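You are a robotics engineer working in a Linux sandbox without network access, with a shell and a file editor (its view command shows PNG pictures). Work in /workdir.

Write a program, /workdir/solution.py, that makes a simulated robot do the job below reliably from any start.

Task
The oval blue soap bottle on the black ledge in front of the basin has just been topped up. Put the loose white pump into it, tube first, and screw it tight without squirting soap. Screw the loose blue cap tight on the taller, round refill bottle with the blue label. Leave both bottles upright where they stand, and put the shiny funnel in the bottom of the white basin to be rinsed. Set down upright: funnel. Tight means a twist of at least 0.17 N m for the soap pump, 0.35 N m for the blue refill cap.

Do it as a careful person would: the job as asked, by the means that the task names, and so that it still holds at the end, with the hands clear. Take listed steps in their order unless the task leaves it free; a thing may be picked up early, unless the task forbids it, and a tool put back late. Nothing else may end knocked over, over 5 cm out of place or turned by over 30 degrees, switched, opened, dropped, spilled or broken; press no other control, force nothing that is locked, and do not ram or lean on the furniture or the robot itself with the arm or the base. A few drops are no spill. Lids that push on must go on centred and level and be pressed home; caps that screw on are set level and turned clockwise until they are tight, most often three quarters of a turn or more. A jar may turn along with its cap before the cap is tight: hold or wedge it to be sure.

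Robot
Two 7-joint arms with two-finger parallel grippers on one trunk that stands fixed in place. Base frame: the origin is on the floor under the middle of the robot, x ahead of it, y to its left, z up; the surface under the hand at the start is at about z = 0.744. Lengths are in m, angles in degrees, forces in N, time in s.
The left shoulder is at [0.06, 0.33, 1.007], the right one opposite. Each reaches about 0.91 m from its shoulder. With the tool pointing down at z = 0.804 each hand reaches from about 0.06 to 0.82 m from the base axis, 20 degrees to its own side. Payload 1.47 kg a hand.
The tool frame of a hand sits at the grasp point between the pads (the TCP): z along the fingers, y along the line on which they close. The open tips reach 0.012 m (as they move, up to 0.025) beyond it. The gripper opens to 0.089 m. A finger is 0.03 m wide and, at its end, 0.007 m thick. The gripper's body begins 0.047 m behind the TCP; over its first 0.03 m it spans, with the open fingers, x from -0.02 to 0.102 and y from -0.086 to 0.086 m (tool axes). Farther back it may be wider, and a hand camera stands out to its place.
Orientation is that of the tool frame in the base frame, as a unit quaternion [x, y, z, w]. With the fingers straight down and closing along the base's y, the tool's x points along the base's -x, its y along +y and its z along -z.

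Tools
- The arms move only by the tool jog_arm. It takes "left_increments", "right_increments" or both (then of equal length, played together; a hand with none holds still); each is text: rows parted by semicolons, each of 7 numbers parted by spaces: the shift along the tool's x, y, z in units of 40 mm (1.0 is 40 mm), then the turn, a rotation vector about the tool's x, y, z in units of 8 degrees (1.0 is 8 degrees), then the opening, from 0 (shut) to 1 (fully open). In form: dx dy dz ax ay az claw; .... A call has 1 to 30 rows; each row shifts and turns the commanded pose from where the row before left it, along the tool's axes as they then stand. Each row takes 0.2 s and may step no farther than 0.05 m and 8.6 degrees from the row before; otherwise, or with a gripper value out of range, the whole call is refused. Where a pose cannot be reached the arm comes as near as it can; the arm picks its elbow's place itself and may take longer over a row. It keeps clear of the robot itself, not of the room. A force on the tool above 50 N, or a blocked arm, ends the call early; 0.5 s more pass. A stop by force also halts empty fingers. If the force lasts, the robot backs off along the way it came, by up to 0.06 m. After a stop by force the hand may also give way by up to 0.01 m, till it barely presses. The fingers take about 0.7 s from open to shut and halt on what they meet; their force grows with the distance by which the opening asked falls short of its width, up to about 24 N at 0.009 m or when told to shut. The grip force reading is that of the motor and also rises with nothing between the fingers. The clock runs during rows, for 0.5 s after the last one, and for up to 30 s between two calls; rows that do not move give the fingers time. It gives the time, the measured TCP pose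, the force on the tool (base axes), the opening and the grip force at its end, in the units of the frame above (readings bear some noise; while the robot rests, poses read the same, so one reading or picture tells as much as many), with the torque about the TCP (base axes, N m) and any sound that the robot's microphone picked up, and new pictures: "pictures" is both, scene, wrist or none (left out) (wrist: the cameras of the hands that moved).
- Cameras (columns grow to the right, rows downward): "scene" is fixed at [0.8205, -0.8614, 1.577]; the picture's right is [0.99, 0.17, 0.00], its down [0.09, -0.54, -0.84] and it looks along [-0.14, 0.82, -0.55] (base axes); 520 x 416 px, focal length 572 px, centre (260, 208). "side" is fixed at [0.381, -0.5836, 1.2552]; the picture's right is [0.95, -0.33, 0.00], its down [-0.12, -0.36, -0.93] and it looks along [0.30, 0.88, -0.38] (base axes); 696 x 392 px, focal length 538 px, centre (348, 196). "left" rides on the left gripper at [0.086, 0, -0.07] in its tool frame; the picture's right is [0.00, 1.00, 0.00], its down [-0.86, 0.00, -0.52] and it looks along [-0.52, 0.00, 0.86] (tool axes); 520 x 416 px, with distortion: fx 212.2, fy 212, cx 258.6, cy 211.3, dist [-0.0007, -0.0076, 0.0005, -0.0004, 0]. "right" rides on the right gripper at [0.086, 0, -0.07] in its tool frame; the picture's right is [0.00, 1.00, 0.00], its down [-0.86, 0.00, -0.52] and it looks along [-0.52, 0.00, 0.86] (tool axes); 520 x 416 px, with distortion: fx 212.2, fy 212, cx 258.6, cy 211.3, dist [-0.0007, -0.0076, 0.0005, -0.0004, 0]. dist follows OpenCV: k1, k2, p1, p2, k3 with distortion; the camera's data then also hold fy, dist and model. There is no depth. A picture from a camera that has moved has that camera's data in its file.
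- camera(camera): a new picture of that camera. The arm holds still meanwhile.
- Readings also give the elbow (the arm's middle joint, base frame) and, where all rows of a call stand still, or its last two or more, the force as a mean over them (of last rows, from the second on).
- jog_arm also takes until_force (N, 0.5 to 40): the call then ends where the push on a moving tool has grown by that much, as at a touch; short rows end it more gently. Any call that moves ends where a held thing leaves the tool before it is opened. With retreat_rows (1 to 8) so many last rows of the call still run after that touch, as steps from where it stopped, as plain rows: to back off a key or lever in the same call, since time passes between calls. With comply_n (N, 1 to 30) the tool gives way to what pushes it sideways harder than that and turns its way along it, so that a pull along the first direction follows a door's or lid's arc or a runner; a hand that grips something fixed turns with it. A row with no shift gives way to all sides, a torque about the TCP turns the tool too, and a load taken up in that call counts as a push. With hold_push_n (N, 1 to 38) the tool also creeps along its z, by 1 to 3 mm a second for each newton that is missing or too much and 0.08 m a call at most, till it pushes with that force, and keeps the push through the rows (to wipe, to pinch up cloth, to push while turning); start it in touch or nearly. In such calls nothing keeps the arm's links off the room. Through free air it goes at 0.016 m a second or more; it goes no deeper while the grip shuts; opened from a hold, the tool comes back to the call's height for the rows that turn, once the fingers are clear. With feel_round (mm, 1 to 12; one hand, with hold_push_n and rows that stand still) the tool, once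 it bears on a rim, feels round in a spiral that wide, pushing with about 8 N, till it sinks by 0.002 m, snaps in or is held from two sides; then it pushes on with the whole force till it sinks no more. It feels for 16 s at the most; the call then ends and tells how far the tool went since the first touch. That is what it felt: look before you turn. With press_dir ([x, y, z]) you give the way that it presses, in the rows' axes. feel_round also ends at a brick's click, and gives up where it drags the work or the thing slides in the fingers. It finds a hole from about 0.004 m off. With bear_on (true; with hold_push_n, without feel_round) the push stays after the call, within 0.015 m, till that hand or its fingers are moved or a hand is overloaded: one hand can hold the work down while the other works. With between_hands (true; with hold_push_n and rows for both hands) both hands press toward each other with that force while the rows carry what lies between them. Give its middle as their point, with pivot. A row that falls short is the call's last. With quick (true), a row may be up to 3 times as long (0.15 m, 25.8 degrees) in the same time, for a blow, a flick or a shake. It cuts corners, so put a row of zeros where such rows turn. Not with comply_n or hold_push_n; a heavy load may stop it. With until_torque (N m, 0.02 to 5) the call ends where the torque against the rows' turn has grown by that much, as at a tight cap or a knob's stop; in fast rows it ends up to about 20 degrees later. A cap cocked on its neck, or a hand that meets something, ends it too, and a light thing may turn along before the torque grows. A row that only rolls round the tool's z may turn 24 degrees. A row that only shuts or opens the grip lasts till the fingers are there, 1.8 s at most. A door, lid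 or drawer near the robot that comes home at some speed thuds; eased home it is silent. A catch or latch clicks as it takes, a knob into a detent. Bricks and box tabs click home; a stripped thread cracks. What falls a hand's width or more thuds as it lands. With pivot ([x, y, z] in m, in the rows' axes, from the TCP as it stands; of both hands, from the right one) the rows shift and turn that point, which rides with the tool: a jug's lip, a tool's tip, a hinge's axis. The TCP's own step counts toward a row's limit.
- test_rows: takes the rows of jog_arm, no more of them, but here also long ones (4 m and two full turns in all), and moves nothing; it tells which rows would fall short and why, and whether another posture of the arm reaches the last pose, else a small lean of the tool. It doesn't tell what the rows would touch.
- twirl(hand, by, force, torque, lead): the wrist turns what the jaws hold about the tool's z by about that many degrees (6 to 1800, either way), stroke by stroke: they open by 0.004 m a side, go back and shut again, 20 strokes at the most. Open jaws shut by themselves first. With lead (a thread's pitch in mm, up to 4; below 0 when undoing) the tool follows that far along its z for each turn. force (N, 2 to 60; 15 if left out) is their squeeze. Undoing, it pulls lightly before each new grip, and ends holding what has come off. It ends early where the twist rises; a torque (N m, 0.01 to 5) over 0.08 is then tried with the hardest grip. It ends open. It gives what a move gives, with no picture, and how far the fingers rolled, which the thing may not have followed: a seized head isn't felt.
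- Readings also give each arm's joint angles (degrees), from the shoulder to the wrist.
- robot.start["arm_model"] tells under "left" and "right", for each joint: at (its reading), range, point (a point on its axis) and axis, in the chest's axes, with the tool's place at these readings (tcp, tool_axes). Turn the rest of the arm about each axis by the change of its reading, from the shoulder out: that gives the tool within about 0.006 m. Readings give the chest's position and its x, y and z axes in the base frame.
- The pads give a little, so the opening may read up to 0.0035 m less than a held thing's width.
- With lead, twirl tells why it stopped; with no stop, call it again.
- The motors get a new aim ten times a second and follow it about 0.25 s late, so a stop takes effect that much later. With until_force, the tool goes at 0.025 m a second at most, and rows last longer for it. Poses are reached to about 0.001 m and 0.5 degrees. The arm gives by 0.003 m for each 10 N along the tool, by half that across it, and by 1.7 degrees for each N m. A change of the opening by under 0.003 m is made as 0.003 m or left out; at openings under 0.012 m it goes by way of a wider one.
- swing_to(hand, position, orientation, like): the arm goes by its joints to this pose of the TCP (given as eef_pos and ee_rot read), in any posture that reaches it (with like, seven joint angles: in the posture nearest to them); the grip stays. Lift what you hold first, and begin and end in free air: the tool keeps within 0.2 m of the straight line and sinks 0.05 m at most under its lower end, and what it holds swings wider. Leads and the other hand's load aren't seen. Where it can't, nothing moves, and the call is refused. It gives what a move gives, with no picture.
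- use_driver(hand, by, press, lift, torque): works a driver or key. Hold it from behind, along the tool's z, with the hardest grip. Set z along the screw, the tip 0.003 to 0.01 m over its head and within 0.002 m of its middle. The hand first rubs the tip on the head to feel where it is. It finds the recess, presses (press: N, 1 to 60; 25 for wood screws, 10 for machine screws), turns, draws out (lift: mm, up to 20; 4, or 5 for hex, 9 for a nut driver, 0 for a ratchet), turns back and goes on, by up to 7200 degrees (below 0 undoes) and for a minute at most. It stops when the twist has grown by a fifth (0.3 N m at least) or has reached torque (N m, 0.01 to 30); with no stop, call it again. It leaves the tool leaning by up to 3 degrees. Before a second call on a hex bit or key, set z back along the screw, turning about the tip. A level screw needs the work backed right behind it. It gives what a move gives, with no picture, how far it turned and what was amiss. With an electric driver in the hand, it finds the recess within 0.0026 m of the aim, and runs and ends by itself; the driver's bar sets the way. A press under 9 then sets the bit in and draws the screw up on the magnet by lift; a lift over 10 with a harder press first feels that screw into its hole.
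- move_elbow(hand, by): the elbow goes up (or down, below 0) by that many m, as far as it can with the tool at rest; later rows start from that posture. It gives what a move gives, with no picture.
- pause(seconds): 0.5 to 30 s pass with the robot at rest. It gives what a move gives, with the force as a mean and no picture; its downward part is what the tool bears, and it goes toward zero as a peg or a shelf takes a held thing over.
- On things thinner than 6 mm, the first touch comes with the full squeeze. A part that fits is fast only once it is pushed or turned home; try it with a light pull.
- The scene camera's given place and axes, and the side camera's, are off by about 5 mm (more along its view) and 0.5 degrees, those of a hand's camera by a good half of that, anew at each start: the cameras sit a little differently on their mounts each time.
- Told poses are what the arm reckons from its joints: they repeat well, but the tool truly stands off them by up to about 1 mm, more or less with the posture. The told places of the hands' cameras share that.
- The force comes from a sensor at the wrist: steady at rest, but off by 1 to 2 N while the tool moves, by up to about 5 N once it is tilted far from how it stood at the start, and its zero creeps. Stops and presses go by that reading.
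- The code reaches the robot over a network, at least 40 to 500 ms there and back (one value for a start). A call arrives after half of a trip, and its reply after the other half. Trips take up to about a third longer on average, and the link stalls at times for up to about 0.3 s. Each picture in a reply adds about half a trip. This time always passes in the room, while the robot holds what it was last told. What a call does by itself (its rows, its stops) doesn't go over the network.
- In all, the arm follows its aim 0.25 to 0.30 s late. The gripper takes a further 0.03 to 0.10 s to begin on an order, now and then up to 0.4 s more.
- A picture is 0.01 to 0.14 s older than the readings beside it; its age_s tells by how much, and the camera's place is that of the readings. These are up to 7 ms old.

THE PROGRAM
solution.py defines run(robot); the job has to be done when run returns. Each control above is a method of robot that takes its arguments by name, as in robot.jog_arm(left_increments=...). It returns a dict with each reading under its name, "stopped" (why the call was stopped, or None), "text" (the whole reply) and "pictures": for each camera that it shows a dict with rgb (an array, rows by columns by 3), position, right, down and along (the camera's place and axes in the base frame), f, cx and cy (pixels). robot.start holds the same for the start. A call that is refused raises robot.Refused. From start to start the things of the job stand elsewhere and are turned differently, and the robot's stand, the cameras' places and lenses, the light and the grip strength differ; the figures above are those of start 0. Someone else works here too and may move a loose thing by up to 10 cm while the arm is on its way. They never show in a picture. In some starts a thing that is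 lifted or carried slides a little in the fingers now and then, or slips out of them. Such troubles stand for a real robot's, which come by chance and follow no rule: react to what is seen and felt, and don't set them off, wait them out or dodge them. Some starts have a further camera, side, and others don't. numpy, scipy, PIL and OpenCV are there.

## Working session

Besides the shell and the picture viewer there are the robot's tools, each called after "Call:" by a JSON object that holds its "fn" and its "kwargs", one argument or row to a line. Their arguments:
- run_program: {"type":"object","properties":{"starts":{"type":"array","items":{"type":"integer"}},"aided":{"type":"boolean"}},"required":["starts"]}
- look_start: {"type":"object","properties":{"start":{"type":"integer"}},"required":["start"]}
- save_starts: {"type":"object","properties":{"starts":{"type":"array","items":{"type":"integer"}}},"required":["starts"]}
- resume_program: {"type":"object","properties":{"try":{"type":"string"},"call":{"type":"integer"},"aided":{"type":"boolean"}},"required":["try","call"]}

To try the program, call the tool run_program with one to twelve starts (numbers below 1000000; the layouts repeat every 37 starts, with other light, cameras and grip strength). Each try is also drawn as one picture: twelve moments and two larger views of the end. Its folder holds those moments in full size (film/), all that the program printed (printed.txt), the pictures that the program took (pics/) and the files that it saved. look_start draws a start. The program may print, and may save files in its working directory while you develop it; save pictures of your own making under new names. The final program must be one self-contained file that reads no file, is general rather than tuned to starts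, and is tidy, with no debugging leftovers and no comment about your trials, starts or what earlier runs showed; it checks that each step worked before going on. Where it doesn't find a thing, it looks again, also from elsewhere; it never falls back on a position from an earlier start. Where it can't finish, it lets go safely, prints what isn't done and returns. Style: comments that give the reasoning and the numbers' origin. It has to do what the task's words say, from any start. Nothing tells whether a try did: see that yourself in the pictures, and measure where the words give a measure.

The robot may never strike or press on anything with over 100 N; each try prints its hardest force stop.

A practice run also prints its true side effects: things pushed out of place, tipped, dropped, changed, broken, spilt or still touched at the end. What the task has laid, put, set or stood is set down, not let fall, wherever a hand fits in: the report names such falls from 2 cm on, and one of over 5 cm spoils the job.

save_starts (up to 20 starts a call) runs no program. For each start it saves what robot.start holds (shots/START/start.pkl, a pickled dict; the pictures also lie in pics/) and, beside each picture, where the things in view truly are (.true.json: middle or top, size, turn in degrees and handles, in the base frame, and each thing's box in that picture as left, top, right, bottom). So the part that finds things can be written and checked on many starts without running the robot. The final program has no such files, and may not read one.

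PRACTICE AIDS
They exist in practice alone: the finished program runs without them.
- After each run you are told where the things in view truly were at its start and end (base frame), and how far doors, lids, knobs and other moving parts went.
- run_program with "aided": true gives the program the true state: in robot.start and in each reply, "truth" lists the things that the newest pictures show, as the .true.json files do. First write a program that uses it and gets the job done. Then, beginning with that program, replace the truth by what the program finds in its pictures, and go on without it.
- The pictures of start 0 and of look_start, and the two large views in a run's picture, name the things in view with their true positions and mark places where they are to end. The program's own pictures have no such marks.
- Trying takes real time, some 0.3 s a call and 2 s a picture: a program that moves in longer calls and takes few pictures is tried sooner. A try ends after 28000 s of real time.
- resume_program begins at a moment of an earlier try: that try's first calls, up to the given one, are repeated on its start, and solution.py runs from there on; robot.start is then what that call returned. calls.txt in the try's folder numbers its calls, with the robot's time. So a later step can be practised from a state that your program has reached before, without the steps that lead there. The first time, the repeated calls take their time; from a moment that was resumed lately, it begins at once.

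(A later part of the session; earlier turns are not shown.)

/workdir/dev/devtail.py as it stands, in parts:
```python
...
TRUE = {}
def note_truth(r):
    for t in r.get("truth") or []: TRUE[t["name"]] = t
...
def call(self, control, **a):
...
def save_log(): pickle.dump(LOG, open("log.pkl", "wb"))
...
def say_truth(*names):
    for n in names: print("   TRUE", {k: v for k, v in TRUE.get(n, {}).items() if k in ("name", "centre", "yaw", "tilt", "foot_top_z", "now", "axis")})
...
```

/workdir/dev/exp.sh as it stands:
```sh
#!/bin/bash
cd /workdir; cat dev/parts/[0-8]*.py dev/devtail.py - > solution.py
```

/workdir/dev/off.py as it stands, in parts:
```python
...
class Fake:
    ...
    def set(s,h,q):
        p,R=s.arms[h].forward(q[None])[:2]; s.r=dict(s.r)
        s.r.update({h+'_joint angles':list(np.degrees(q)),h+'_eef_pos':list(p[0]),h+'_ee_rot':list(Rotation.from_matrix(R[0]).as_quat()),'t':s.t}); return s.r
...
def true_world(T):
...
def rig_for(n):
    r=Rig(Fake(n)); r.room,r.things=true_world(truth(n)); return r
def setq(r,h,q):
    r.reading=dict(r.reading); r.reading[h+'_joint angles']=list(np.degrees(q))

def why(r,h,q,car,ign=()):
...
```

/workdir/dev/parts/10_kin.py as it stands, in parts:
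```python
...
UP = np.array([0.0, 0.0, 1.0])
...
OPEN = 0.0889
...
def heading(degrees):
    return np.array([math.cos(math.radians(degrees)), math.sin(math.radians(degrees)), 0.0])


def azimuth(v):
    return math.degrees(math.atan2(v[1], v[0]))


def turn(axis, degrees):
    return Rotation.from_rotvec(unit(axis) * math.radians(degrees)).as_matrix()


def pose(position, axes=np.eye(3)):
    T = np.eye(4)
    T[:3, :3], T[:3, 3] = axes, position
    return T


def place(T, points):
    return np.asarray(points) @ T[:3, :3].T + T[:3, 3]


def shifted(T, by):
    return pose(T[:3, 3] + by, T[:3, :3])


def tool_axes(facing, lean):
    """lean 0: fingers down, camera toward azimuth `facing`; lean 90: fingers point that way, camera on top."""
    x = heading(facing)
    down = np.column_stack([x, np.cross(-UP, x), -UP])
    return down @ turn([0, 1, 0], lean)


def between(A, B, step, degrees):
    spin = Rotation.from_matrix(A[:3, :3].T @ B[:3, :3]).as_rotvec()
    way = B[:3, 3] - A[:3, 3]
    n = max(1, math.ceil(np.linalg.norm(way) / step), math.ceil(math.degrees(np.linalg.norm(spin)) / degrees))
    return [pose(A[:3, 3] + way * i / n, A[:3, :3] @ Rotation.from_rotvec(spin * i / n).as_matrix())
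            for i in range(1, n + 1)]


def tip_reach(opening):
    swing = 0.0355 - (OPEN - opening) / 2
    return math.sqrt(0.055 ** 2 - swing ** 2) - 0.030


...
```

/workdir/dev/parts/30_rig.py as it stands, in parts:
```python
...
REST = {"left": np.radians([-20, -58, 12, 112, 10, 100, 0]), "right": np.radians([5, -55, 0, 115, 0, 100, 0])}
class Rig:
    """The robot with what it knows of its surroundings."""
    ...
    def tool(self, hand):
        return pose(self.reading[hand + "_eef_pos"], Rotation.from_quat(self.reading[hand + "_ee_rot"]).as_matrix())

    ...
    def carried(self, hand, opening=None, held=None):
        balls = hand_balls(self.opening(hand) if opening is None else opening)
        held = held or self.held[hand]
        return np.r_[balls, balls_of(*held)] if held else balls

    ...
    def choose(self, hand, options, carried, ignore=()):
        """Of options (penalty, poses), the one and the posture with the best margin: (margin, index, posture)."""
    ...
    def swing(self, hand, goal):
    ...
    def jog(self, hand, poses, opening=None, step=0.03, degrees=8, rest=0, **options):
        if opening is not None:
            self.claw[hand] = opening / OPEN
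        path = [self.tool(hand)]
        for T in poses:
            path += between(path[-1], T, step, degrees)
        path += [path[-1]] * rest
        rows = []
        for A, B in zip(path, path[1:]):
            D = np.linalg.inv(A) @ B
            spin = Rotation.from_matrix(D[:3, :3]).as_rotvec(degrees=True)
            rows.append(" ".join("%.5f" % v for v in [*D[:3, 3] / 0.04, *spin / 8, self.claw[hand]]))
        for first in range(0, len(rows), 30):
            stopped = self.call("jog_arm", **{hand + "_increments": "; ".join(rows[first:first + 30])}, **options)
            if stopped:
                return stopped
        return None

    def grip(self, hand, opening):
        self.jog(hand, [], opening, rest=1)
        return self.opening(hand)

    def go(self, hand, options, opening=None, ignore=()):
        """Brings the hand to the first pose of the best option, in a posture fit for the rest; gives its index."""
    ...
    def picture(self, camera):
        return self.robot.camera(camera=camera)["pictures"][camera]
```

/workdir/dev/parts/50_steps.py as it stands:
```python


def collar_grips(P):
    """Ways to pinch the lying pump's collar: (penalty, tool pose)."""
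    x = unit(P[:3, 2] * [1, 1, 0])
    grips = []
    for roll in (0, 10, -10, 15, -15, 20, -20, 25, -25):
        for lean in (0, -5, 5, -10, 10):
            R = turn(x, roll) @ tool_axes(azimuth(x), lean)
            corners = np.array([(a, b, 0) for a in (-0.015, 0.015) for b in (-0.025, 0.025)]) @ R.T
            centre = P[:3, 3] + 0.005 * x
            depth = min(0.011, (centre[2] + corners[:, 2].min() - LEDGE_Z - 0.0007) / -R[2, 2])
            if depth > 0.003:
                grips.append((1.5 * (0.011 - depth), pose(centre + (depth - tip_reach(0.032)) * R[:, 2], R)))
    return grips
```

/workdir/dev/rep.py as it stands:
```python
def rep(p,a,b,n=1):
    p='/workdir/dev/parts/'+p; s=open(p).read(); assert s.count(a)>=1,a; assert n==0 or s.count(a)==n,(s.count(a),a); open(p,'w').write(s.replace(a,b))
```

View /tmp/m.png

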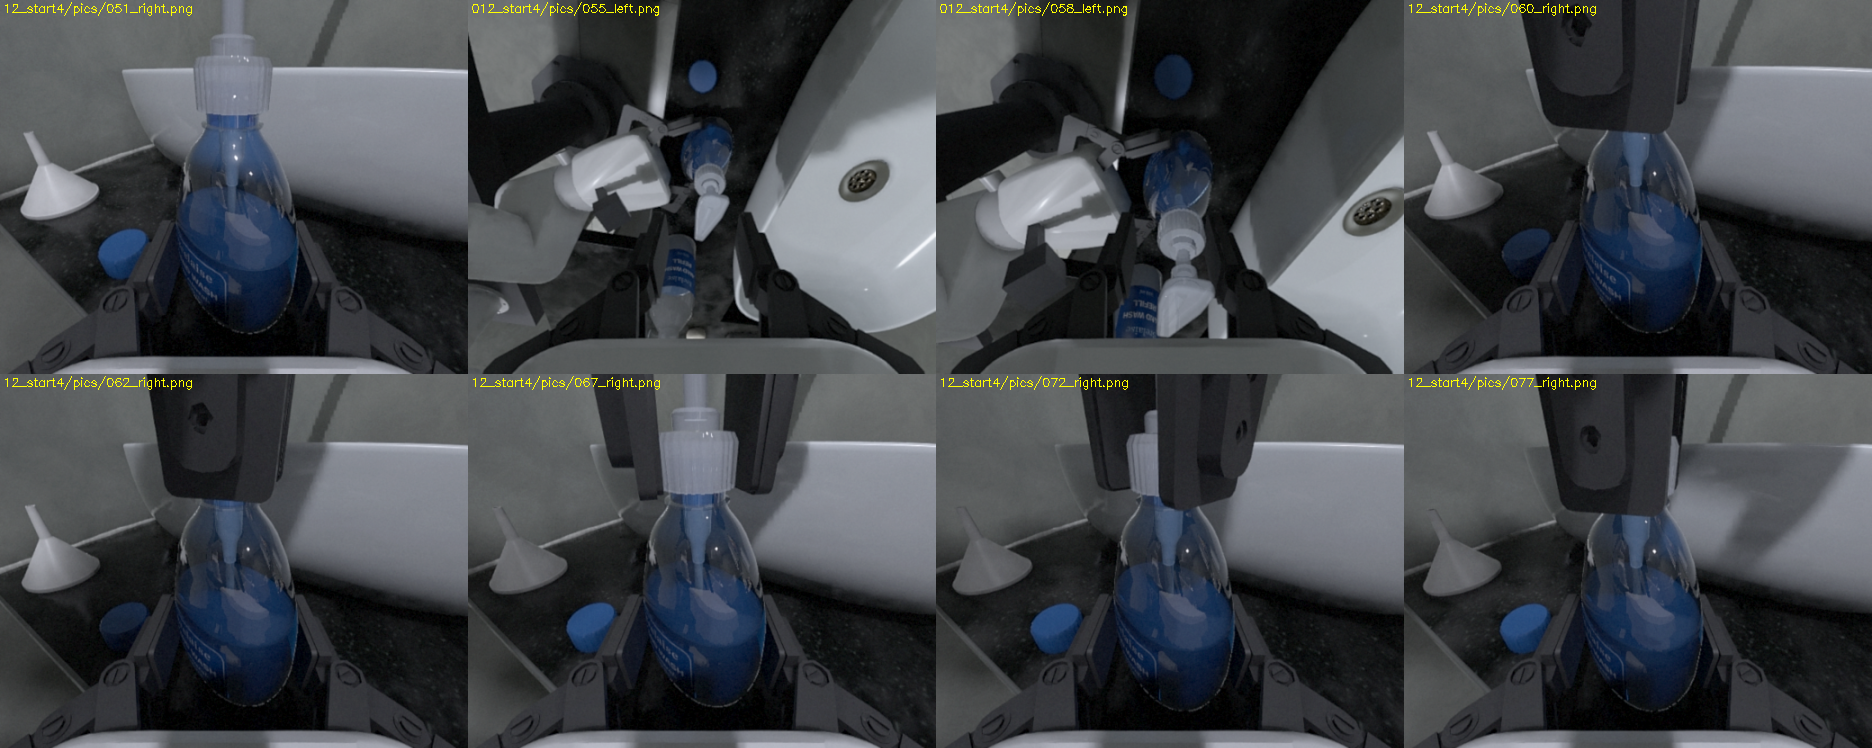

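```bash
cd /workdir && cat > /tmp/t.py <<'E'
exec(open('/workdir/dev/off.py').read())
seen=set()
for n in range(20):
    r=rig_for(n); key=tuple(r.room[:2,3].round(3))
    if key in seen: continue
    seen.add(key); setq(r,'left',REST['left']); h='right'; c=r.things['soap'][:3,3]; car=r.carried(h,OPEN); print(n,key)
    for z,lean in ((.783,90),(.795,90),(.783,80)):
        out=[]
        for az in (-14,-6,2,10):
            R=tool_axes(az,lean); G=pose([c[0],c[1],z]-0.002*R[:,2],R); m,i,q=r.choose(h,[(0,[shifted(G,-0.06*R[:,2]),G])],car,['soap','pump'])
            out.append('%5.3f'%m if m is not None else ' none')
            if az==-6 and n==4: print('     ',np.degrees(q).round(),why(r,h,q,car))
        print('   ',z,lean,out)
E
python3 /tmp/t.py
```

```text
0 (np.float64(0.916), np.float64(0.17))
    0.783 90 ['0.007', '0.012', '0.017', '0.020']
    0.795 90 ['0.019', '0.020', '0.020', '0.020']
    0.783 80 ['0.016', '0.018', '0.020', '0.020']
1 (np.float64(0.816), np.float64(0.22))
    0.783 90 ['0.007', '0.012', '0.017', '0.020']
    0.795 90 ['0.019', '0.020', '0.020', '0.020']
    0.783 80 ['0.016', '0.018', '0.020', '0.020']
2 (np.float64(0.866), np.float64(0.22))
    0.783 90 ['0.007', '0.012', '0.017', '0.020']
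    0.795 90 ['0.019', '0.020', '0.020', '0.020']
    0.783 80 ['0.016', '0.018', '0.020', '0.020']
3 (np.float64(0.816), np.float64(0.27))
    0.783 90 ['-1.000', '0.012', '0.017', '0.020']
    0.795 90 ['-1.000', '0.020', '0.020', '0.020']
    0.783 80 ['-0.001', '0.018', '0.020', '0.020']
4 (np.float64(0.766), np.float64(0.22))
      [  73.   65.    3.   80. -100.   86.  146.] {'room': ((-0.011), (41), array([-0.56 ,  0.02 ,  0.783]))}
    0.783 90 ['-0.006', '-0.011', '-0.012', '-0.009']
      [  72.   63.    4.   82. -100.   87.  145.] {'room': ((-0.001), (41), array([-0.56 ,  0.02 ,  0.795]))}
    0.795 90 ['0.003', '-0.001', '-0.002', '0.000']
      [  63.   58.   14.   85. -101.   83.  141.] {}
    0.783 80 ['0.016', '0.018', '0.020', '0.020']
14 (np.float64(0.766), np.float64(0.27))
    0.783 90 ['-0.006', '-0.011', '-0.012', '-0.009']
    0.795 90 ['0.003', '-0.001', '-0.002', '0.000']
    0.783 80 ['0.016', '0.018', '0.020', '0.020']
```

```bash
cd /workdir && dev/exp.sh <<'E'
def run(robot):
    r=Rig(robot); note_truth(robot.start); r.claw['right']=0.5
    r.picture('scene'); r.room,r.things=true_world(TRUE['basin']['top'])
    try:
        S=r.things['soap']; c=np.array([0.517,0.2078,0.8645]); noz=-76
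        r.things['pump']=pose(c,turn(UP,noz))
        h='right'
        def holder(az,z,lean): 
            R=tool_axes(az,lean); return pose([c[0],c[1],z]-0.005*R[:,2],R)
        opts=[((90-lean)*2e-4,[shifted(G,-0.06*G[:3,2]),G]) for az in (-6,) for lean in (90,83) for G in [holder(az,0.783,lean)]]
        i=r.go(h,opts,OPEN,['pump','soap']); G=opts[i][1][1]; print('hold',i)
        r.picture(h,'before hold'); r.jog(h,[G],step=0.015); r.picture(h,'around'); r.grip(h,0); r.picture(h,'held'); say_truth('blue soap bottle','soap pump')
        c[:2]=TRUE['soap pump']['centre'][:2]
        h='left'; z=0.883
        def screwer(az,up=0): return pose([c[0],c[1],z+up],tool_axes(az,0))
        a=noz+180; s=None
        opts=[(0,[screwer(a,0.07),screwer(a),screwer(a-90),screwer(a-180)])]
        i=r.go(h,opts,0.038,['pump','soap'])
        for stroke in range(4):
            r.jog(h,[screwer(a)],step=0.015); r.jog(h,[screwer(a)]); r.grip(h,0); r.picture('right','gripped'); say_truth('blue soap bottle','soap pump')
            for k in range(1,7):
                s=r.jog(h,[screwer(a-30*k,-0.00025*k)],degrees=5,rest=2,until_torque=0.2); print('   right',r.reading['right_contact_force'],r.reading['right_wrist_torque'])
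                if k%6==0 or s: r.picture('right','turned'); say_truth('blue soap bottle','soap pump')
                if s: break
            if s: break
            z-=0.0015
            r.grip(h,0.038); r.jog(h,[screwer(a-180,0.06),screwer(a-90,0.06),screwer(a,0.06)])
        for k in range(8):
            r.call('pause',seconds=0.5) if 0 else None
            T=r.tool(h); s=r.jog(h,[T@pose([0,0,0],turn(UP,3))],rest=3); print('   az',azimuth(r.tool(h)[:3,0]),'right',r.reading['right_contact_force'],r.reading['right_wrist_torque']); r.picture('right'); say_truth('blue soap bottle','soap pump')
    finally: save_log()
E
```

```text
(no output)
```

Call:
{"fn": "resume_program", "kwargs": {
  "try": "runs/010_start4",
  "call": 33,
  "aided": true
}}

```text
start 4: the program ran to its end; ended at 152 s after 63 calls; force stops 0; side effects: soap bottle is still touched; soap bottle/cap is still touched; picture: runs/013_start4/film.png
truly, at the start (base frame, m): blue soap bottle middle [0.516, 0.207, 0.805], turned -96.0 degrees; soap refill bottle middle [0.524, -0.01, 0.83], turned 169.0 degrees; funnel middle [0.519, 0.434, 0.783], turned 41.0 degrees; basin top [0.766, 0.22, 0.78], turned -90.0 degrees; blue refill cap middle [0.5, 0.29, 0.753], turned -90.0 degrees; soap pump head middle [0.504, 0.09, 0.755], slid to -0.0 (shut 0.0, open 0.011); soap pump middle [0.538, 0.165, 0.758], turned -19.0 degrees
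truly, at the end (base frame, m): blue soap bottle middle [0.518, 0.207, 0.805], turned -97.0 degrees; soap refill bottle middle [0.524, -0.01, 0.83], turned 169.0 degrees; funnel middle [0.519, 0.434, 0.783], turned 41.0 degrees; basin top [0.766, 0.22, 0.78], turned -90.0 degrees; soap pump head middle [0.517, 0.215, 0.895], slid to -0.0 (shut 0.0, open 0.011); soap pump middle [0.518, 0.207, 0.813], turned -173.0 degrees; blue refill cap middle [0.5, 0.29, 0.753], turned -90.0 degrees; tap knob middle [0.869, 0.216, 1.034], turned to 0.0 degrees (shut 0.0, open 90.0)
truly, parts that move: soap pump head slides from 0 (shut) to 11 (open) mm: -0 at the start, -0 to -0 on the way, -0 at the end; tap knob turns from 0 (shut) to 90 (open) degrees: 0 at the start, 0 to 0 on the way, 0 at the end
t_top_z': [0.744, 0.866]}
   TRUE {'name': 'soap pump', 'centre': [0.518, 0.207, 0.813], 'yaw': -167.0, 'tilt': 0, 'foot_top_z': [0.751, 0.875]}
#54 143.3 jog_arm left  [0.5178, 0.2068, 0.8787] q [-128, -9, 142, 124, 8, 49, -64]  F [-0.4, -0.1, -0.1] M [-0.03, -0.04, 0.28] w 0.0284 27.2  
   az -73.00653249262626 right [1.0, -0.2, 0.7] [-0.03, 0.09, -0.19]
#55 snap right 
   TRUE {'name': 'blue soap bottle', 'centre': [0.518, 0.207, 0.805], 'yaw': -97.0, 'tilt': 0, 'foot_top_z': [0.744, 0.866]}
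   TRUE {'name': 'soap pump', 'centre': [0.518, 0.207, 0.813], 'yaw': -170.0, 'tilt': 0, 'foot_top_z': [0.751, 0.875]}
#56 145.3 jog_arm left  [0.5178, 0.2068, 0.8786] q [-128, -9, 142, 124, 8, 49, -66]  F [-0.5, -0.4, 0.3] M [-0.01, -0.01, 0.3] w 0.0284 28.1  
   az -75.87041468817296 right [1.5, 0.0, 0.7] [-0.01, 0.11, -0.2]
#57 snap right 
   TRUE {'name': 'blue soap bottle', 'centre': [0.518, 0.207, 0.805], 'yaw': -97.0, 'tilt': 0, 'foot_top_z': [0.744, 0.866]}
   TRUE {'name': 'soap pump', 'centre': [0.518, 0.207, 0.813], 'yaw': -173.0, 'tilt': 0, 'foot_top_z': [0.751, 0.874]}
#58 147.2 jog_arm left  [0.5178, 0.2069, 0.8786] q [-128, -9, 142, 124, 8, 49, -69]  F [-0.5, -0.1, 0.2] M [0.0, 0.0, 0.52] w 0.0284 28.3  
   az -78.55453200299826 right [1.3, 0.0, 0.6] [-0.01, 0.11, -0.42]
#59 snap right 
   TRUE {'name': 'blue soap bottle', 'centre': [0.518, 0.207, 0.805], 'yaw': -98.0, 'tilt': 0, 'foot_top_z': [0.744, 0.866]}
   TRUE {'name': 'soap pump', 'centre': [0.518, 0.207, 0.813], 'yaw': -173.0, 'tilt': 0, 'foot_top_z': [0.751, 0.875]}
#60 149.2 jog_arm left  [0.5178, 0.2068, 0.8786] q [-128, -9, 142, 124, 8, 49, -73]  F [-0.5, -0.4, 0.4] M [0.01, -0.01, 0.48] w 0.0284 28.2  
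   az -81.8112495132042 right [1.2, -0.1, 0.6] [-0.04, 0.1, -0.41]
#61 snap right 
   TRUE {'name': 'blue soap bottle', 'centre': [0.518, 0.207, 0.805], 'yaw': -97.0, 'tilt': 0, 'foot_top_z': [0.744, 0.866]}
   TRUE {'name': 'soap pump', 'centre': [0.518, 0.207, 0.813], 'yaw': -173.0, 'tilt': 0, 'foot_top_z': [0.751, 0.874]}
#62 151.1 jog_arm left  [0.5178, 0.2069, 0.8786] q [-128, -9, 142, 124, 8, 49, -76]  F [-0.5, -0.4, -0.1] M [0.03, -0.04, 0.42] w 0.0284 28.3  
   az -84.89385726419775 right [1.1, -0.5, 0.6] [-0.04, 0.11, -0.36]
#63 snap right 
   TRUE {'name': 'blue soap bottle', 'centre': [0.518, 0.207, 0.805], 'yaw': -97.0, 'tilt': 0, 'foot_top_z': [0.744, 0.866]}
   TRUE {'name': 'soap pump', 'centre': [0.518, 0.207, 0.813], 'yaw': -173.0, 'tilt': 0, 'foot_top_z': [0.751, 0.874]}
```

```bash
cd /workdir && cat > dev/short.sh <<'E'
#!/bin/bash
# compact view of a run's prints
sed -E "s/ q \[[^]]*\]//; s/\{'until_torque': ([0-9.]+)\}/ut\1/; s/\[\"stopped in row.*//; s/the commanded pose now.*//; s/'name': //; s/'centre': //; s/'foot_top_z'/z/; s/jog_arm/jog/; s/blue soap bottle/soap/" "$@" | cut -c1-${W:-190}
E
chmod +x dev/short.sh; dev/short.sh $(ls -d runs/*|tail -1)/printed.txt | grep -v snap | head -130
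```

```text
#2 50.1 jog right  [0.4537, 0.2141, 0.7912]  F [0.0, -0.4, 0.6] M [0.02, 0.06, 0.05] w 0.0452 0.1  
#3 51.7 jog right  [0.4519, 0.2153, 0.7914]  F [0.0, -0.2, 0.9] M [0.01, 0.11, 0.03] w 0.0887 0.1  
hold 1
#5 54.0 jog right  [0.5124, 0.2083, 0.7828]  F [0.1, -0.2, 0.7] M [0.0, 0.09, 0.02] w 0.0887 0.1  
#7 56.0 jog right  [0.512, 0.2085, 0.7831]  F [0.1, 0.0, 0.8] M [0.0, 0.09, 0.01] w 0.0789 27.5  
   TRUE {'soap', [0.517, 0.207, 0.805], 'yaw': -96.0, 'tilt': 0, z: [0.744, 0.866]}
   TRUE {'soap pump', [0.517, 0.207, 0.817], 'yaw': 9.0, 'tilt': 0, z: [0.755, 0.879]}
#9 60.1 jog left  [0.5176, 0.2079, 0.9529]  F [0.0, 0.3, 0.0] M [-0.03, 0.01, 0.0] w 0.0887 0.0  
#10 61.7 jog left  [0.5171, 0.2062, 0.9527]  F [-0.2, 0.0, -0.3] M [0.01, -0.02, 0.0] w 0.038 0.1  
#11 63.5 jog left  [0.5162, 0.2076, 0.8833]  F [0.0, -0.3, 0.0] M [0.05, 0.0, 0.0] w 0.038 0.0  
#12 64.5 jog left  [0.5168, 0.2065, 0.8833]  F [-0.2, 0.1, 0.0] M [-0.02, -0.03, 0.0] w 0.038 0.1  
#13 65.7 jog left  [0.5173, 0.2056, 0.8834]  F [0.2, 0.4, 0.2] M [-0.02, -0.04, -0.01] w 0.0284 27.8  
   TRUE {'soap', [0.517, 0.207, 0.805], 'yaw': -96.0, 'tilt': 0, z: [0.744, 0.866]}
   TRUE {'soap pump', [0.517, 0.207, 0.817], 'yaw': 8.0, 'tilt': 0, z: [0.755, 0.879]}
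#15 68.6 jog left ut0.2 [0.5171, 0.2066, 0.8831]  F [-1.2, -2.5, 2.6] M [-0.06, 0.05, 0.03] w 0.0284 28.4  
   right [0.8, 2.0, 0.9] [-0.05, 0.19, 0.06]
#16 71.0 jog left ut0.2 [0.5165, 0.2072, 0.8831]  F [-1.8, -3.1, 2.9] M [-0.06, 0.11, 0.02] w 0.0284 28.1  
   right [1.3, 2.8, 0.9] [-0.12, 0.2, 0.05]
#17 73.4 jog left ut0.2 [0.5166, 0.207, 0.8828]  F [-2.6, -1.4, 2.8] M [-0.1, 0.15, 0.03] w 0.0284 27.7  
   right [1.6, 0.9, 0.9] [-0.02, 0.11, 0.05]
#18 76.0 jog left ut0.2 [0.518, 0.2074, 0.8826]  F [-4.4, -0.3, 5.2] M [-0.23, 0.14, 0.01] w 0.0284 27.4  
   right [2.7, 0.7, 1.0] [0.08, 0.17, 0.02]
#19 78.4 jog left ut0.2 [0.5172, 0.2082, 0.8823]  F [-2.8, 1.1, 5.2] M [-0.3, 0.23, 0.01] w 0.0284 28.6  
   right [2.2, -0.4, 1.2] [0.27, 0.0, 0.03]
#20 81.0 jog left ut0.2 [0.518, 0.2082, 0.8818]  F [-1.9, 2.5, 6.7] M [-0.12, 0.13, -0.02] w 0.0284 27.4  
   right [2.1, -0.6, 1.0] [0.21, -0.01, 0.05]
   TRUE {'soap', [0.518, 0.207, 0.805], 'yaw': -96.0, 'tilt': 0, z: [0.744, 0.866]}
   TRUE {'soap pump', [0.518, 0.207, 0.816], 'yaw': -172.0, 'tilt': 0, z: [0.754, 0.878]}
#22 83.0 jog left  [0.5184, 0.2078, 0.8818]  F [0.1, 0.0, -0.2] M [0.01, 0.02, 0.0] w 0.0377 0.1  
#23 89.0 jog left  [0.5155, 0.2052, 0.9388]  F [-0.3, -0.1, -0.5] M [0.02, -0.04, 0.0] w 0.0377 0.0  
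#24 90.7 jog left  [0.5176, 0.2072, 0.8812]  F [-0.1, -0.1, 0.0] M [0.02, -0.01, 0.0] w 0.0377 0.0  
#25 91.8 jog left  [0.5166, 0.2066, 0.8823]  F [-0.1, -0.2, -0.2] M [0.04, -0.01, 0.0] w 0.0377 0.1  
#26 93.0 jog left  [0.5168, 0.2068, 0.8824]  F [0.6, 0.5, 0.2] M [0.01, 0.0, 0.0] w 0.0284 28.3  
   TRUE {'soap', [0.517, 0.207, 0.805], 'yaw': -96.0, 'tilt': 0, z: [0.744, 0.866]}
   TRUE {'soap pump', [0.517, 0.207, 0.816], 'yaw': -172.0, 'tilt': 0, z: [0.754, 0.877]}
#28 95.8 jog left ut0.2 [0.5168, 0.2068, 0.8821]  F [-0.6, 0.5, 2.7] M [0.03, 0.02, 0.02] w 0.0284 27.6  
   right [-0.3, -0.5, 0.8] [-0.06, 0.18, 0.01]
#29 98.3 jog left ut0.2 [0.5168, 0.2069, 0.8819]  F [-2.7, 0.8, 7.2] M [0.04, 0.07, 0.03] w 0.0284 27.9  
   right [0.2, -0.6, 0.7] [0.02, 0.2, 0.03]
#30 100.8 jog left ut0.2 [0.5177, 0.207, 0.8818]  F [-3.5, 1.0, 9.1] M [0.12, 0.13, 0.03] w 0.0284 27.5  
   right [0.9, -0.4, 0.9] [0.0, 0.2, 0.01]
#31 103.2 jog left ut0.2 [0.5172, 0.2072, 0.8815]  F [-1.8, 2.2, 8.4] M [0.02, 0.07, 0.03] w 0.0284 28.0  
   right [0.5, -0.5, 0.6] [0.02, 0.1, 0.03]
#32 105.8 jog left ut0.2 [0.5171, 0.2075, 0.8812]  F [-3.6, 2.4, 12.9] M [-0.04, 0.24, 0.02] w 0.0284 27.7  
   right [1.1, 0.1, 0.6] [0.05, 0.08, 0.0]
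#33 108.4 jog left ut0.2 [0.518, 0.207, 0.8811]  F [-3.4, 3.7, 13.8] M [-0.07, 0.1, 0.01] w 0.0284 28.0  
   right [1.1, -1.1, 0.5] [0.19, 0.14, -0.04]
   TRUE {'soap', [0.518, 0.207, 0.805], 'yaw': -96.0, 'tilt': 1, z: [0.744, 0.867]}
   TRUE {'soap pump', [0.518, 0.207, 0.814], 'yaw': 8.0, 'tilt': 1, z: [0.752, 0.876]}
#35 110.8 jog left  [0.5177, 0.2074, 0.881]  F [0.0, -0.2, -0.3] M [0.04, 0.0, 0.0] w 0.0377 0.2  
#36 116.8 jog left  [0.516, 0.2057, 0.9332]  F [-0.1, 0.0, -0.1] M [0.01, 0.0, 0.0] w 0.0377 0.1  
#37 118.5 jog left  [0.5166, 0.2069, 0.88]  F [-0.1, -0.1, -0.1] M [0.02, -0.02, 0.0] w 0.0377 0.0  
#38 119.6 jog left  [0.5166, 0.2071, 0.8799]  F [-0.2, -0.2, -0.2] M [0.04, -0.03, 0.0] w 0.0377 0.0  
#39 120.8 jog left  [0.5168, 0.2072, 0.8801]  F [0.0, 0.1, 0.0] M [0.07, -0.07, -0.01] w 0.0284 28.1  
   TRUE {'soap', [0.517, 0.207, 0.805], 'yaw': -96.0, 'tilt': 0, z: [0.744, 0.866]}
   TRUE {'soap pump', [0.517, 0.207, 0.814], 'yaw': 7.0, 'tilt': 0, z: [0.752, 0.876]}
#41 123.8 jog left ut0.2 [0.5169, 0.2071, 0.8798]  F [0.0, 0.1, -0.1] M [-0.02, -0.05, 0.01] w 0.0284 28.0  
   right [-0.2, -0.4, 0.5] [0.0, 0.1, 0.02]
#42 126.3 jog left ut0.2 [0.5172, 0.207, 0.8797]  F [-0.6, 0.1, 2.8] M [0.21, 0.13, 0.03] w 0.0284 28.0  
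   right [0.1, -0.8, 0.6] [-0.04, 0.07, 0.01]
#43 128.6 jog left ut0.2 [0.5172, 0.207, 0.8794]  F [0.0, -0.1, 3.0] M [0.06, 0.03, 0.03] w 0.0284 28.1  
   right [0.4, -0.6, 0.7] [-0.04, 0.15, 0.02]
#44 131.2 jog left ut0.2 [0.5171, 0.2071, 0.8792]  F [-0.7, 0.0, 2.7] M [0.03, 0.03, 0.03] w 0.0284 27.9  
   right [0.7, -0.5, 0.7] [-0.03, 0.18, 0.02]
#45 133.8 jog left ut0.2 [0.5176, 0.207, 0.8789]  F [-0.4, 0.9, 4.6] M [0.15, -0.14, 0.0] w 0.0284 28.1  
   right [1.0, -0.4, 1.0] [-0.06, 0.19, 0.05]
#46 135.6 jog left ut0.2 [0.5176, 0.2069, 0.8788]  F [-0.3, 0.5, 0.4] M [0.0, -0.07, -0.21] w 0.0284 27.8 stopped in row 4 (left hand): the torque grew by the amount asked; the commanded pos
   right [0.5, -1.3, 0.8] [0.0, 0.13, 0.25]
   TRUE {'soap', [0.517, 0.207, 0.805], 'yaw': -96.0, 'tilt': 0, z: [0.744, 0.866]}
   TRUE {'soap pump', [0.517, 0.207, 0.813], 'yaw': -159.0, 'tilt': 0, z: [0.751, 0.875]}
#48 137.5 jog left  [0.5178, 0.2068, 0.8787]  F [-0.3, -0.2, -0.2] M [-0.01, -0.03, 0.25] w 0.0284 27.7  
   az -64.16877797002884 right [0.9, 0.0, 0.6] [-0.02, 0.1, -0.19]
   TRUE {'soap', [0.518, 0.207, 0.805], 'yaw': -97.0, 'tilt': 0, z: [0.744, 0.866]}
   TRUE {'soap pump', [0.518, 0.207, 0.813], 'yaw': -161.0, 'tilt': 0, z: [0.751, 0.875]}
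#50 139.4 jog left  [0.5178, 0.2068, 0.8787]  F [-0.3, -0.2, -0.3] M [0.0, -0.02, 0.28] w 0.0284 27.8  
   az -67.15769691036277 right [1.0, 0.0, 0.7] [-0.01, 0.11, -0.22]
   TRUE {'soap', [0.518, 0.207, 0.805], 'yaw': -97.0, 'tilt': 0, z: [0.744, 0.866]}
   TRUE {'soap pump', [0.518, 0.207, 0.813], 'yaw': -164.0, 'tilt': 0, z: [0.751, 0.875]}
#52 141.3 jog left  [0.5178, 0.2068, 0.8787]  F [-0.2, -0.2, -0.1] M [0.0, -0.02, 0.3] w 0.0284 28.3  
   az -70.04970746915981 right [1.1, 0.1, 0.7] [-0.02, 0.11, -0.21]
   TRUE {'soap', [0.518, 0.207, 0.805], 'yaw': -97.0, 'tilt': 0, z: [0.744, 0.866]}
   TRUE {'soap pump', [0.518, 0.207, 0.813], 'yaw': -167.0, 'tilt': 0, z: [0.751, 0.875]}
#54 143.3 jog left  [0.5178, 0.2068, 0.8787]  F [-0.4, -0.1, -0.1] M [-0.03, -0.04, 0.28] w 0.0284 27.2  
   az -73.00653249262626 right [1.0, -0.2, 0.7] [-0.03, 0.09, -0.19]
   TRUE {'soap', [0.518, 0.207, 0.805], 'yaw': -97.0, 'tilt': 0, z: [0.744, 0.866]}
   TRUE {'soap pump', [0.518, 0.207, 0.813], 'yaw': -170.0, 'tilt': 0, z: [0.751, 0.875]}
#56 145.3 jog left  [0.5178, 0.2068, 0.8786]  F [-0.5, -0.4, 0.3] M [-0.01, -0.01, 0.3] w 0.0284 28.1  
   az -75.87041468817296 right [1.5, 0.0, 0.7] [-0.01, 0.11, -0.2]
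   TRUE {'soap', [0.518, 0.207, 0.805], 'yaw': -97.0, 'tilt': 0, z: [0.744, 0.866]}
   TRUE {'soap pump', [0.518, 0.207, 0.813], 'yaw': -173.0, 'tilt': 0, z: [0.751, 0.874]}
#58 147.2 jog left  [0.5178, 0.2069, 0.8786]  F [-0.5, -0.1, 0.2] M [0.0, 0.0, 0.52] w 0.0284 28.3  
   az -78.55453200299826 right [1.3, 0.0, 0.6] [-0.01, 0.11, -0.42]
   TRUE {'soap', [0.518, 0.207, 0.805], 'yaw': -98.0, 'tilt': 0, z: [0.744, 0.866]}
   TRUE {'soap pump', [0.518, 0.207, 0.813], 'yaw': -173.0, 'tilt': 0, z: [0.751, 0.875]}
#60 149.2 jog left  [0.5178, 0.2068, 0.8786]  F [-0.5, -0.4, 0.4] M [0.01, -0.01, 0.48] w 0.0284 28.2  
   az -81.8112495132042 right [1.2, -0.1, 0.6] [-0.04, 0.1, -0.41]
   TRUE {'soap', [0.518, 0.207, 0.805], 'yaw': -97.0, 'tilt': 0, z: [0.744, 0.866]}
   TRUE {'soap pump', [0.518, 0.207, 0.813], 'yaw': -173.0, 'tilt': 0, z: [0.751, 0.874]}
#62 151.1 jog left  [0.5178, 0.2069, 0.8786]  F [-0.5, -0.4, -0.1] M [0.03, -0.04, 0.42] w 0.0284 28.3  
   az -84.89385726419775 right [1.1, -0.5, 0.6] [-0.04, 0.11, -0.36]
   TRUE {'soap', [0.518, 0.207, 0.805], 'yaw': -97.0, 'tilt': 0, z: [0.744, 0.866]}
   TRUE {'soap pump', [0.518, 0.207, 0.813], 'yaw': -173.0, 'tilt': 0, z: [0.751, 0.874]}
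```

```bash
cd /workdir
python3 - <<'E'
import sys; sys.path.insert(0,'/workdir/dev')
from rep import rep
rep('30_rig.py','''        path = [self.tool(hand)]
        for T in poses:
            path += between(path[-1], T, step, degrees)
        path += [path[-1]] * rest
        rows = []
        for A, B in zip(path, path[1:]):
            D = np.linalg.inv(A) @ B
            spin = Rotation.from_matrix(D[:3, :3]).as_rotvec(degrees=True)
            rows.append(" ".join("%.5f" % v for v in [*D[:3, 3] / 0.04, *spin / 8, self.claw[hand]]))
        for first in range(0, len(rows), 30):
            stopped = self.call("jog_arm", **{hand + "_increments": "; ".join(rows[first:first + 30])}, **options)
            if stopped:
                return stopped
        return None
''','''        path = [self.tool(hand)]
        for T in poses:
            path += between(path[-1], T, step, degrees)
        path = path[1:] + [path[-1]] * rest
        while path:
            A, rows = self.tool(hand), []
            while path and len(rows) < 29:
                for B in between(A, path.pop(0), 0.045, 8.5):
                    D = np.linalg.inv(A) @ B
                    spin = Rotation.from_matrix(D[:3, :3]).as_rotvec(degrees=True)
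                    rows.append(" ".join("%.5f" % v for v in [*D[:3, 3] / 0.04, *spin / 8, self.claw[hand]]))
                    A = B
            stopped = self.call("jog_arm", **{hand + "_increments": "; ".join(rows)}, **options)
            if stopped:
                return stopped
        return None
''')
E
cat >> dev/parts/50_steps.py <<'E'


def cap_grip(C, facing, lean):
    R = tool_axes(facing, lean)
    corner = C[:3, 3] + 0.0015 * UP + 0.015 * (lean - 45) / 45 * heading(facing)
    return pose(corner + R @ [0.015, 0, -tip_reach(0.033)], R)
E
cat > /tmp/t.py <<'E'
exec(open('/workdir/dev/off.py').read())
for n in (0,12,13,2,5,3,1,14,4,16,17):
    r=rig_for(n); r.things['pump']=shifted(r.things['soap'],[0,0,.116]); setq(r,'left',REST['left']); setq(r,'right',REST['right']); C=r.things['cap']; F=r.things['refill']
    print(n,r.room[:2,3],place(np.linalg.inv(r.room),F[:3,3])[:2])
    for h in ('left','right'):
      out=[]
      for lean in (0,20,40,60,90):
        o=[(0,[shifted(G,[0,0,.06]),G]) for f in range(-180,180,30) for G in [cap_grip(C,f,lean)]]
        m,i,q=r.choose(h,o,r.carried(h,.05),['cap'])
        o=[(0,[shifted(G,[0,0,.04]),G]) for f in range(-180,180,30) for G in [cap_grip(shifted(F,[0,0,.162]),f,lean)]]
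        m2,i2,q=r.choose(h,o,r.carried(h,.05),['cap','refill'])
        out.append('%d: %s/%s'%(lean,'%.0f@%d'%(m*1e3,i*30-180) if m>0 else '-','%.0f@%d'%(m2*1e3,i2*30-180) if m2>0 else '-'))
      print('   ',h,out)
E
time python3 /tmp/t.py
```

```text
0 [0.916 0.17 ] [-0.26  -0.201]
    left ['0: 8@120/-', '20: 12@-120/20@-30', '40: 11@-30/20@-30', '60: 12@-30/20@-90', '90: 7@0/20@-60']
    right ['0: -/20@60', '20: -/20@30', '40: 6@0/20@60', '60: 8@0/20@90', '90: 8@0/20@90']
12 [0.916 0.17 ] [-0.241 -0.247]
    left ['0: 8@120/-', '20: 12@-120/20@-30', '40: 11@-30/20@-60', '60: 12@-30/20@-90', '90: 7@0/20@-60']
    right ['0: -/20@0', '20: -/20@30', '40: 6@0/20@60', '60: 8@0/20@-30', '90: 8@0/20@60']
13 [0.916 0.17 ] [-0.234 -0.237]
    left ['0: 8@120/-', '20: 12@-120/20@-30', '40: 11@-30/20@-60', '60: 12@-30/20@-90', '90: 7@0/20@-60']
    right ['0: -/19@90', '20: -/20@30', '40: 6@0/20@30', '60: 8@0/20@60', '90: 8@0/20@60']
2 [0.866 0.22 ] [-0.231 -0.181]
    left ['0: 8@120/20@-30', '20: 12@-120/20@-60', '40: 11@-30/20@-60', '60: 12@-30/20@-90', '90: 7@0/20@30']
    right ['0: -/11@120', '20: -/20@30', '40: -/20@60', '60: 8@0/20@90', '90: -/20@90']
5 [0.866 0.22 ] [-0.244 -0.244]
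    left ['0: 8@120/20@0', '20: 12@-120/20@-60', '40: 11@-30/20@-60', '60: 12@-30/20@-90', '90: 8@0/20@-60']
    right ['0: -/20@60', '20: -/20@30', '40: -/20@60', '60: 8@0/20@90', '90: -/20@60']
3 [0.816 0.27 ] [-0.226 -0.257]
    left ['0: 8@120/20@-90', '20: 12@-120/20@-60', '40: 11@-30/20@-90', '60: 12@-30/20@-90', '90: 7@0/20@30']
    right ['0: -/20@60', '20: -/20@30', '40: -/20@90', '60: -/20@90', '90: -/20@-30']
1 [0.816 0.22 ] [-0.247 -0.188]
    left ['0: 8@120/20@-90', '20: 12@-120/20@-60', '40: 11@-30/20@-90', '60: 12@-30/20@-90', '90: 7@0/20@30']
    right ['0: -/20@60', '20: -/20@60', '40: 6@0/20@90', '60: 8@0/20@90', '90: 8@0/20@90']
14 [0.766 0.27 ] [-0.22 -0.24]
    left ['0: 8@120/20@-90', '20: 12@-120/20@-60', '40: 11@-30/20@-90', '60: 12@-30/20@-90', '90: 7@0/20@30']
    right ['0: -/20@60', '20: -/20@60', '40: -/20@90', '60: 8@0/20@90', '90: -/20@-30']
4 [0.766 0.22 ] [-0.242 -0.23 ]
    left ['0: 8@120/20@-90', '20: 12@-120/20@-60', '40: 11@-30/20@-90', '60: 12@-30/20@-90', '90: -/20@30']
    right ['0: -/20@30', '20: -/20@60', '40: 6@0/20@90', '60: 8@0/20@90', '90: 7@0/20@-30']
16 [0.766 0.22 ] [-0.244 -0.257]
    left ['0: 8@120/20@-90', '20: 12@-120/20@-60', '40: 11@-30/20@-90', '60: 12@-30/20@-90', '90: -/20@30']
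    right ['0: -/20@30', '20: -/20@30', '40: 6@0/20@90', '60: 8@0/20@90', '90: 7@0/20@-30']
17 [0.766 0.22 ] [-0.247 -0.252]
    left ['0: 8@120/20@0', '20: 12@-120/20@-60', '40: 11@-30/20@-90', '60: 12@-30/20@-90', '90: -/20@30']
    right ['0: -/20@60', '20: -/20@60', '40: 6@0/20@90', '60: 8@0/20@90', '90: 7@0/20@-30']
real	0m43.837s
user	0m43.842s
sys	0m0.080s
```

```bash
cd /workdir && tail -1 runs/013_start4/calls.txt; dev/exp.sh <<'E'
def run(robot):
    r=Rig(robot); note_truth(robot.start); r.claw={'left':0,'right':0}
    r.picture('scene'); r.room,r.things=true_world(TRUE['basin']['top'])
    try:
        r.things['pump']=pose([0.518,0.207,0.86],turn(UP,100))
        r.grip('left',0.04); r.jog('left',[shifted(r.tool('left'),0.08*UP)]); r.grip('right',OPEN); T=r.tool('right'); r.jog('right',[shifted(T,-0.07*T[:3,2])])
        r.swing('right',REST['right'])
        h='left'; C=r.things['cap']; lean=50
        opts=[(0,[shifted(G,0.05*UP-0.02*G[:3,2]),G]) for f in (-30,-15,-45,0) for G in [cap_grip(C,f,lean)]]
        i=r.go(h,opts,0.05,['cap']); G=opts[i][1][1]; r.picture(h,'pre'); r.jog(h,[G],step=0.015); r.picture(h,'at'); r.grip(h,0); r.picture(h,'gripped')
        inhand=np.linalg.inv(r.tool(h))@C; r.held[h]=('cap',inhand)
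        r.jog(h,[opts[i][1][0],shifted(opts[i][1][0],0.16*UP)]); r.picture(h,'lifted'); say_truth('blue refill cap')
        F=r.things['refill']
        def over(az,z): return pose([*F[:2,3],z],turn(UP,az))@np.linalg.inv(inhand)
        opts=[(abs(az)*1e-5,[over(az,0.94),over(az,0.905)]) for az in (0,-20,-40,20)]
        i=r.go(h,opts,None,['refill']); A=opts[i][1][0]; r.picture(h,'above'); r.picture('side'); say_truth('blue refill cap','soap refill bottle')
        off=(np.array(TRUE['soap refill bottle']['centre'])-TRUE['blue refill cap']['centre'])*[1,1,0]; A=shifted(r.tool(h),off); print(off)
        r.jog(h,[shifted(A,-0.02*UP)]); r.jog(h,[shifted(A,-0.02*UP)]); r.picture(h,'near'); say_truth('blue refill cap')
        r.jog(h,[shifted(A,-0.04*UP)],step=0.001,until_force=3); r.picture(h,'touch'); say_truth('blue refill cap','soap refill bottle')
        r.grip(h,0.05); r.held[h]=None; r.picture(h,'released'); say_truth('blue refill cap','soap refill bottle')
        T=r.tool(h); r.jog(h,[shifted(T,-0.06*T[:3,2])]); r.picture(h,'back')
        c=np.array(TRUE['blue refill cap']['centre']); r.things['cap']=pose(c-0.009*UP)
        def holder(az,z,lean): 
            R=tool_axes(az,lean); return pose([c[0],c[1],z]-0.003*R[:,2],R)
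        opts=[(0,[shifted(G,-0.06*G[:3,2]),G]) for az in (-20,-40,0,-60) for G in [holder(az,0.815,90)]]
        i=r.go(h,opts,OPEN,['cap','refill']); G=opts[i][1][1]; print('hold',i)
        r.picture(h,'before hold'); r.jog(h,[G],step=0.015); r.grip(h,0); r.picture(h,'held'); say_truth('blue refill cap','soap refill bottle')
        c=np.array(TRUE['blue refill cap']['centre']); h='right'; z=c[2]-0.007+0.0247
        def screwer(az,up=0): return pose([c[0],c[1],z+up],tool_axes(az,0))
        opts=[(0,[screwer(a,0.05),screwer(a),screwer(a-90),screwer(a-180)]) for a in (150,120,180)]
        i=r.go(h,opts,0.043,['cap','refill']); a=(150,120,180)[i]; r.picture(h,'above')
        for stroke in range(5):
            r.jog(h,[screwer(a)],step=0.015); r.jog(h,[screwer(a)]); r.grip(h,0); r.picture('left','gripped'); say_truth('blue refill cap','soap refill bottle')
            for k in range(1,4):
                s=r.jog(h,[screwer(a-60*k,-0.0005*k)],degrees=5,rest=2,until_torque=0.12)
                if s: break
            r.picture('left','turned'); say_truth('blue refill cap','soap refill bottle')
            if s: break
            z-=0.0015
            r.grip(h,0.043); r.jog(h,[screwer(a-90),screwer(a)])
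        for k in range(14):
            T=r.tool(h); s=r.jog(h,[T@pose([0,0,0],turn(UP,3))],rest=3); r.picture('left'); print('   az %.1f'%azimuth(r.tool(h)[:3,0]),'left',r.reading['left_wrist_torque'],TRUE['blue refill cap']['yaw'],TRUE['soap refill bottle']['yaw'])
    finally: save_log()
E
```

```text
96 151.4 s camera
```

Call:
{"fn": "resume_program", "kwargs": {
  "try": "runs/013_start4",
  "call": 96,
  "aided": true
}}

```text
start 4: the program crashed; ended at 164 s after 10 calls; force stops 0; side effects: none; picture: runs/014_start4/film.png
truly, at the start (base frame, m): blue soap bottle middle [0.516, 0.207, 0.805], turned -96.0 degrees; soap refill bottle middle [0.524, -0.01, 0.83], turned 169.0 degrees; funnel middle [0.519, 0.434, 0.783], turned 41.0 degrees; basin top [0.766, 0.22, 0.78], turned -90.0 degrees; blue refill cap middle [0.5, 0.29, 0.753], turned -90.0 degrees; soap pump head middle [0.504, 0.09, 0.755], slid to -0.0 (shut 0.0, open 0.011); soap pump middle [0.538, 0.165, 0.758], turned -19.0 degrees
truly, at the end (base frame, m): blue soap bottle middle [0.517, 0.207, 0.805], turned -97.0 degrees; soap refill bottle middle [0.524, -0.01, 0.83], turned 169.0 degrees; funnel middle [0.519, 0.434, 0.783], turned 41.0 degrees; basin top [0.766, 0.22, 0.78], turned -90.0 degrees; soap pump head middle [0.516, 0.216, 0.895], slid to -0.0 (shut 0.0, open 0.011); soap pump middle [0.517, 0.207, 0.813], turned -172.0 degrees; blue refill cap middle [0.5, 0.29, 0.753], turned -90.0 degrees; tap knob middle [0.869, 0.216, 1.034], turned to 0.0 degrees (shut 0.0, open 90.0); spare pump middle [0.53, -0.4, 0.813], turned -82.0 degrees
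truly, parts that move: soap pump head slides from 0 (shut) to 11 (open) mm: -0 at the start, -0 to -0 on the way, -0 at the end; tap knob turns from 0 (shut) to 90 (open) degrees: 0 at the start, 0 to 0 on the way, 0 at the end
#1 snap scene 
#2 153.1 jog_arm left  [0.5178, 0.2073, 0.8785] q [-128, -9, 142, 124, 8, 49, -76]  F [-0.3, -0.3, -0.2] M [0.06, -0.04, 0.0] w 0.0397 0.1  
#3 154.5 jog_arm left  [0.5171, 0.2072, 0.9588] q [-124, -2, 138, 117, 2, 62, -72]  F [-0.2, -0.3, -0.2] M [0.05, -0.02, 0.0] w 0.0397 0.1  
#4 155.7 jog_arm right  [0.5122, 0.2081, 0.7827] q [43, 71, 38, 80, -127, 96, 134]  F [0.8, -0.5, 0.6] M [0.01, 0.1, 0.06] w 0.0884 0.1  
#5 157.1 jog_arm right  [0.4429, 0.2157, 0.792] q [47, 68, 40, 86, -122, 103, 137]  F [0.7, -0.6, 0.6] M [0.0, 0.09, 0.07] w 0.0884 0.2  
#6 159.1 swing_to right  [0.4173, 0.1527, 0.9729] q [35, 38, 52, 101, -96, 100, 92] dq 1 F [0.3, -0.7, 0.9] M [0.04, 0.15, 0.08] w 0.0884 0.1  
#7 160.7 swing_to right  [0.4297, -0.0791, 1.0185] q [31, 14, 36, 112, -62, 104, 61] dq 0 F [0.5, -0.8, 1.2] M [0.16, 0.13, 0.02] w 0.0884 0.0  
#8 162.4 swing_to right  [0.3238, -0.2324, 1.039] q [26, -10, 19, 123, -28, 108, 29] dq 1 F [0.4, -0.3, 0.6] M [0.08, 0.03, -0.04] w 0.0884 0.0  
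#9 164.0 swing_to right  [0.2019, -0.2328, 1.052] q [24, -34, 1, 133, 7, 112, -2] dq 1 F [0.5, -0.7, 0.2] M [0.09, 0.05, -0.05] w 0.0884 0.1  
Traceback (most recent call last):
  File "solution.py", line 436, in run
    r.swing('right',REST['right'])
    ~~~~~~~^^^^^^^^^^^^^^^^^^^^^^^
  File "solution.py", line 307, in swing
    stopped = self.call("swing_to", hand=hand, position=list(tcp[0]), like=list(np.degrees(stop)),
  File "solution.py", line 385, in call
    s = _call(self, control, **a); r = self.reading; note_truth(r)
  File "solution.py", line 212, in call
    self.reading = getattr(self.robot, control)(**arguments)
                   ~~~~~~~~~~~~~~~~~~~~~~~~~~~~^^^^^^^^^^^^^
Refused: it found no way there; nothing moved
```

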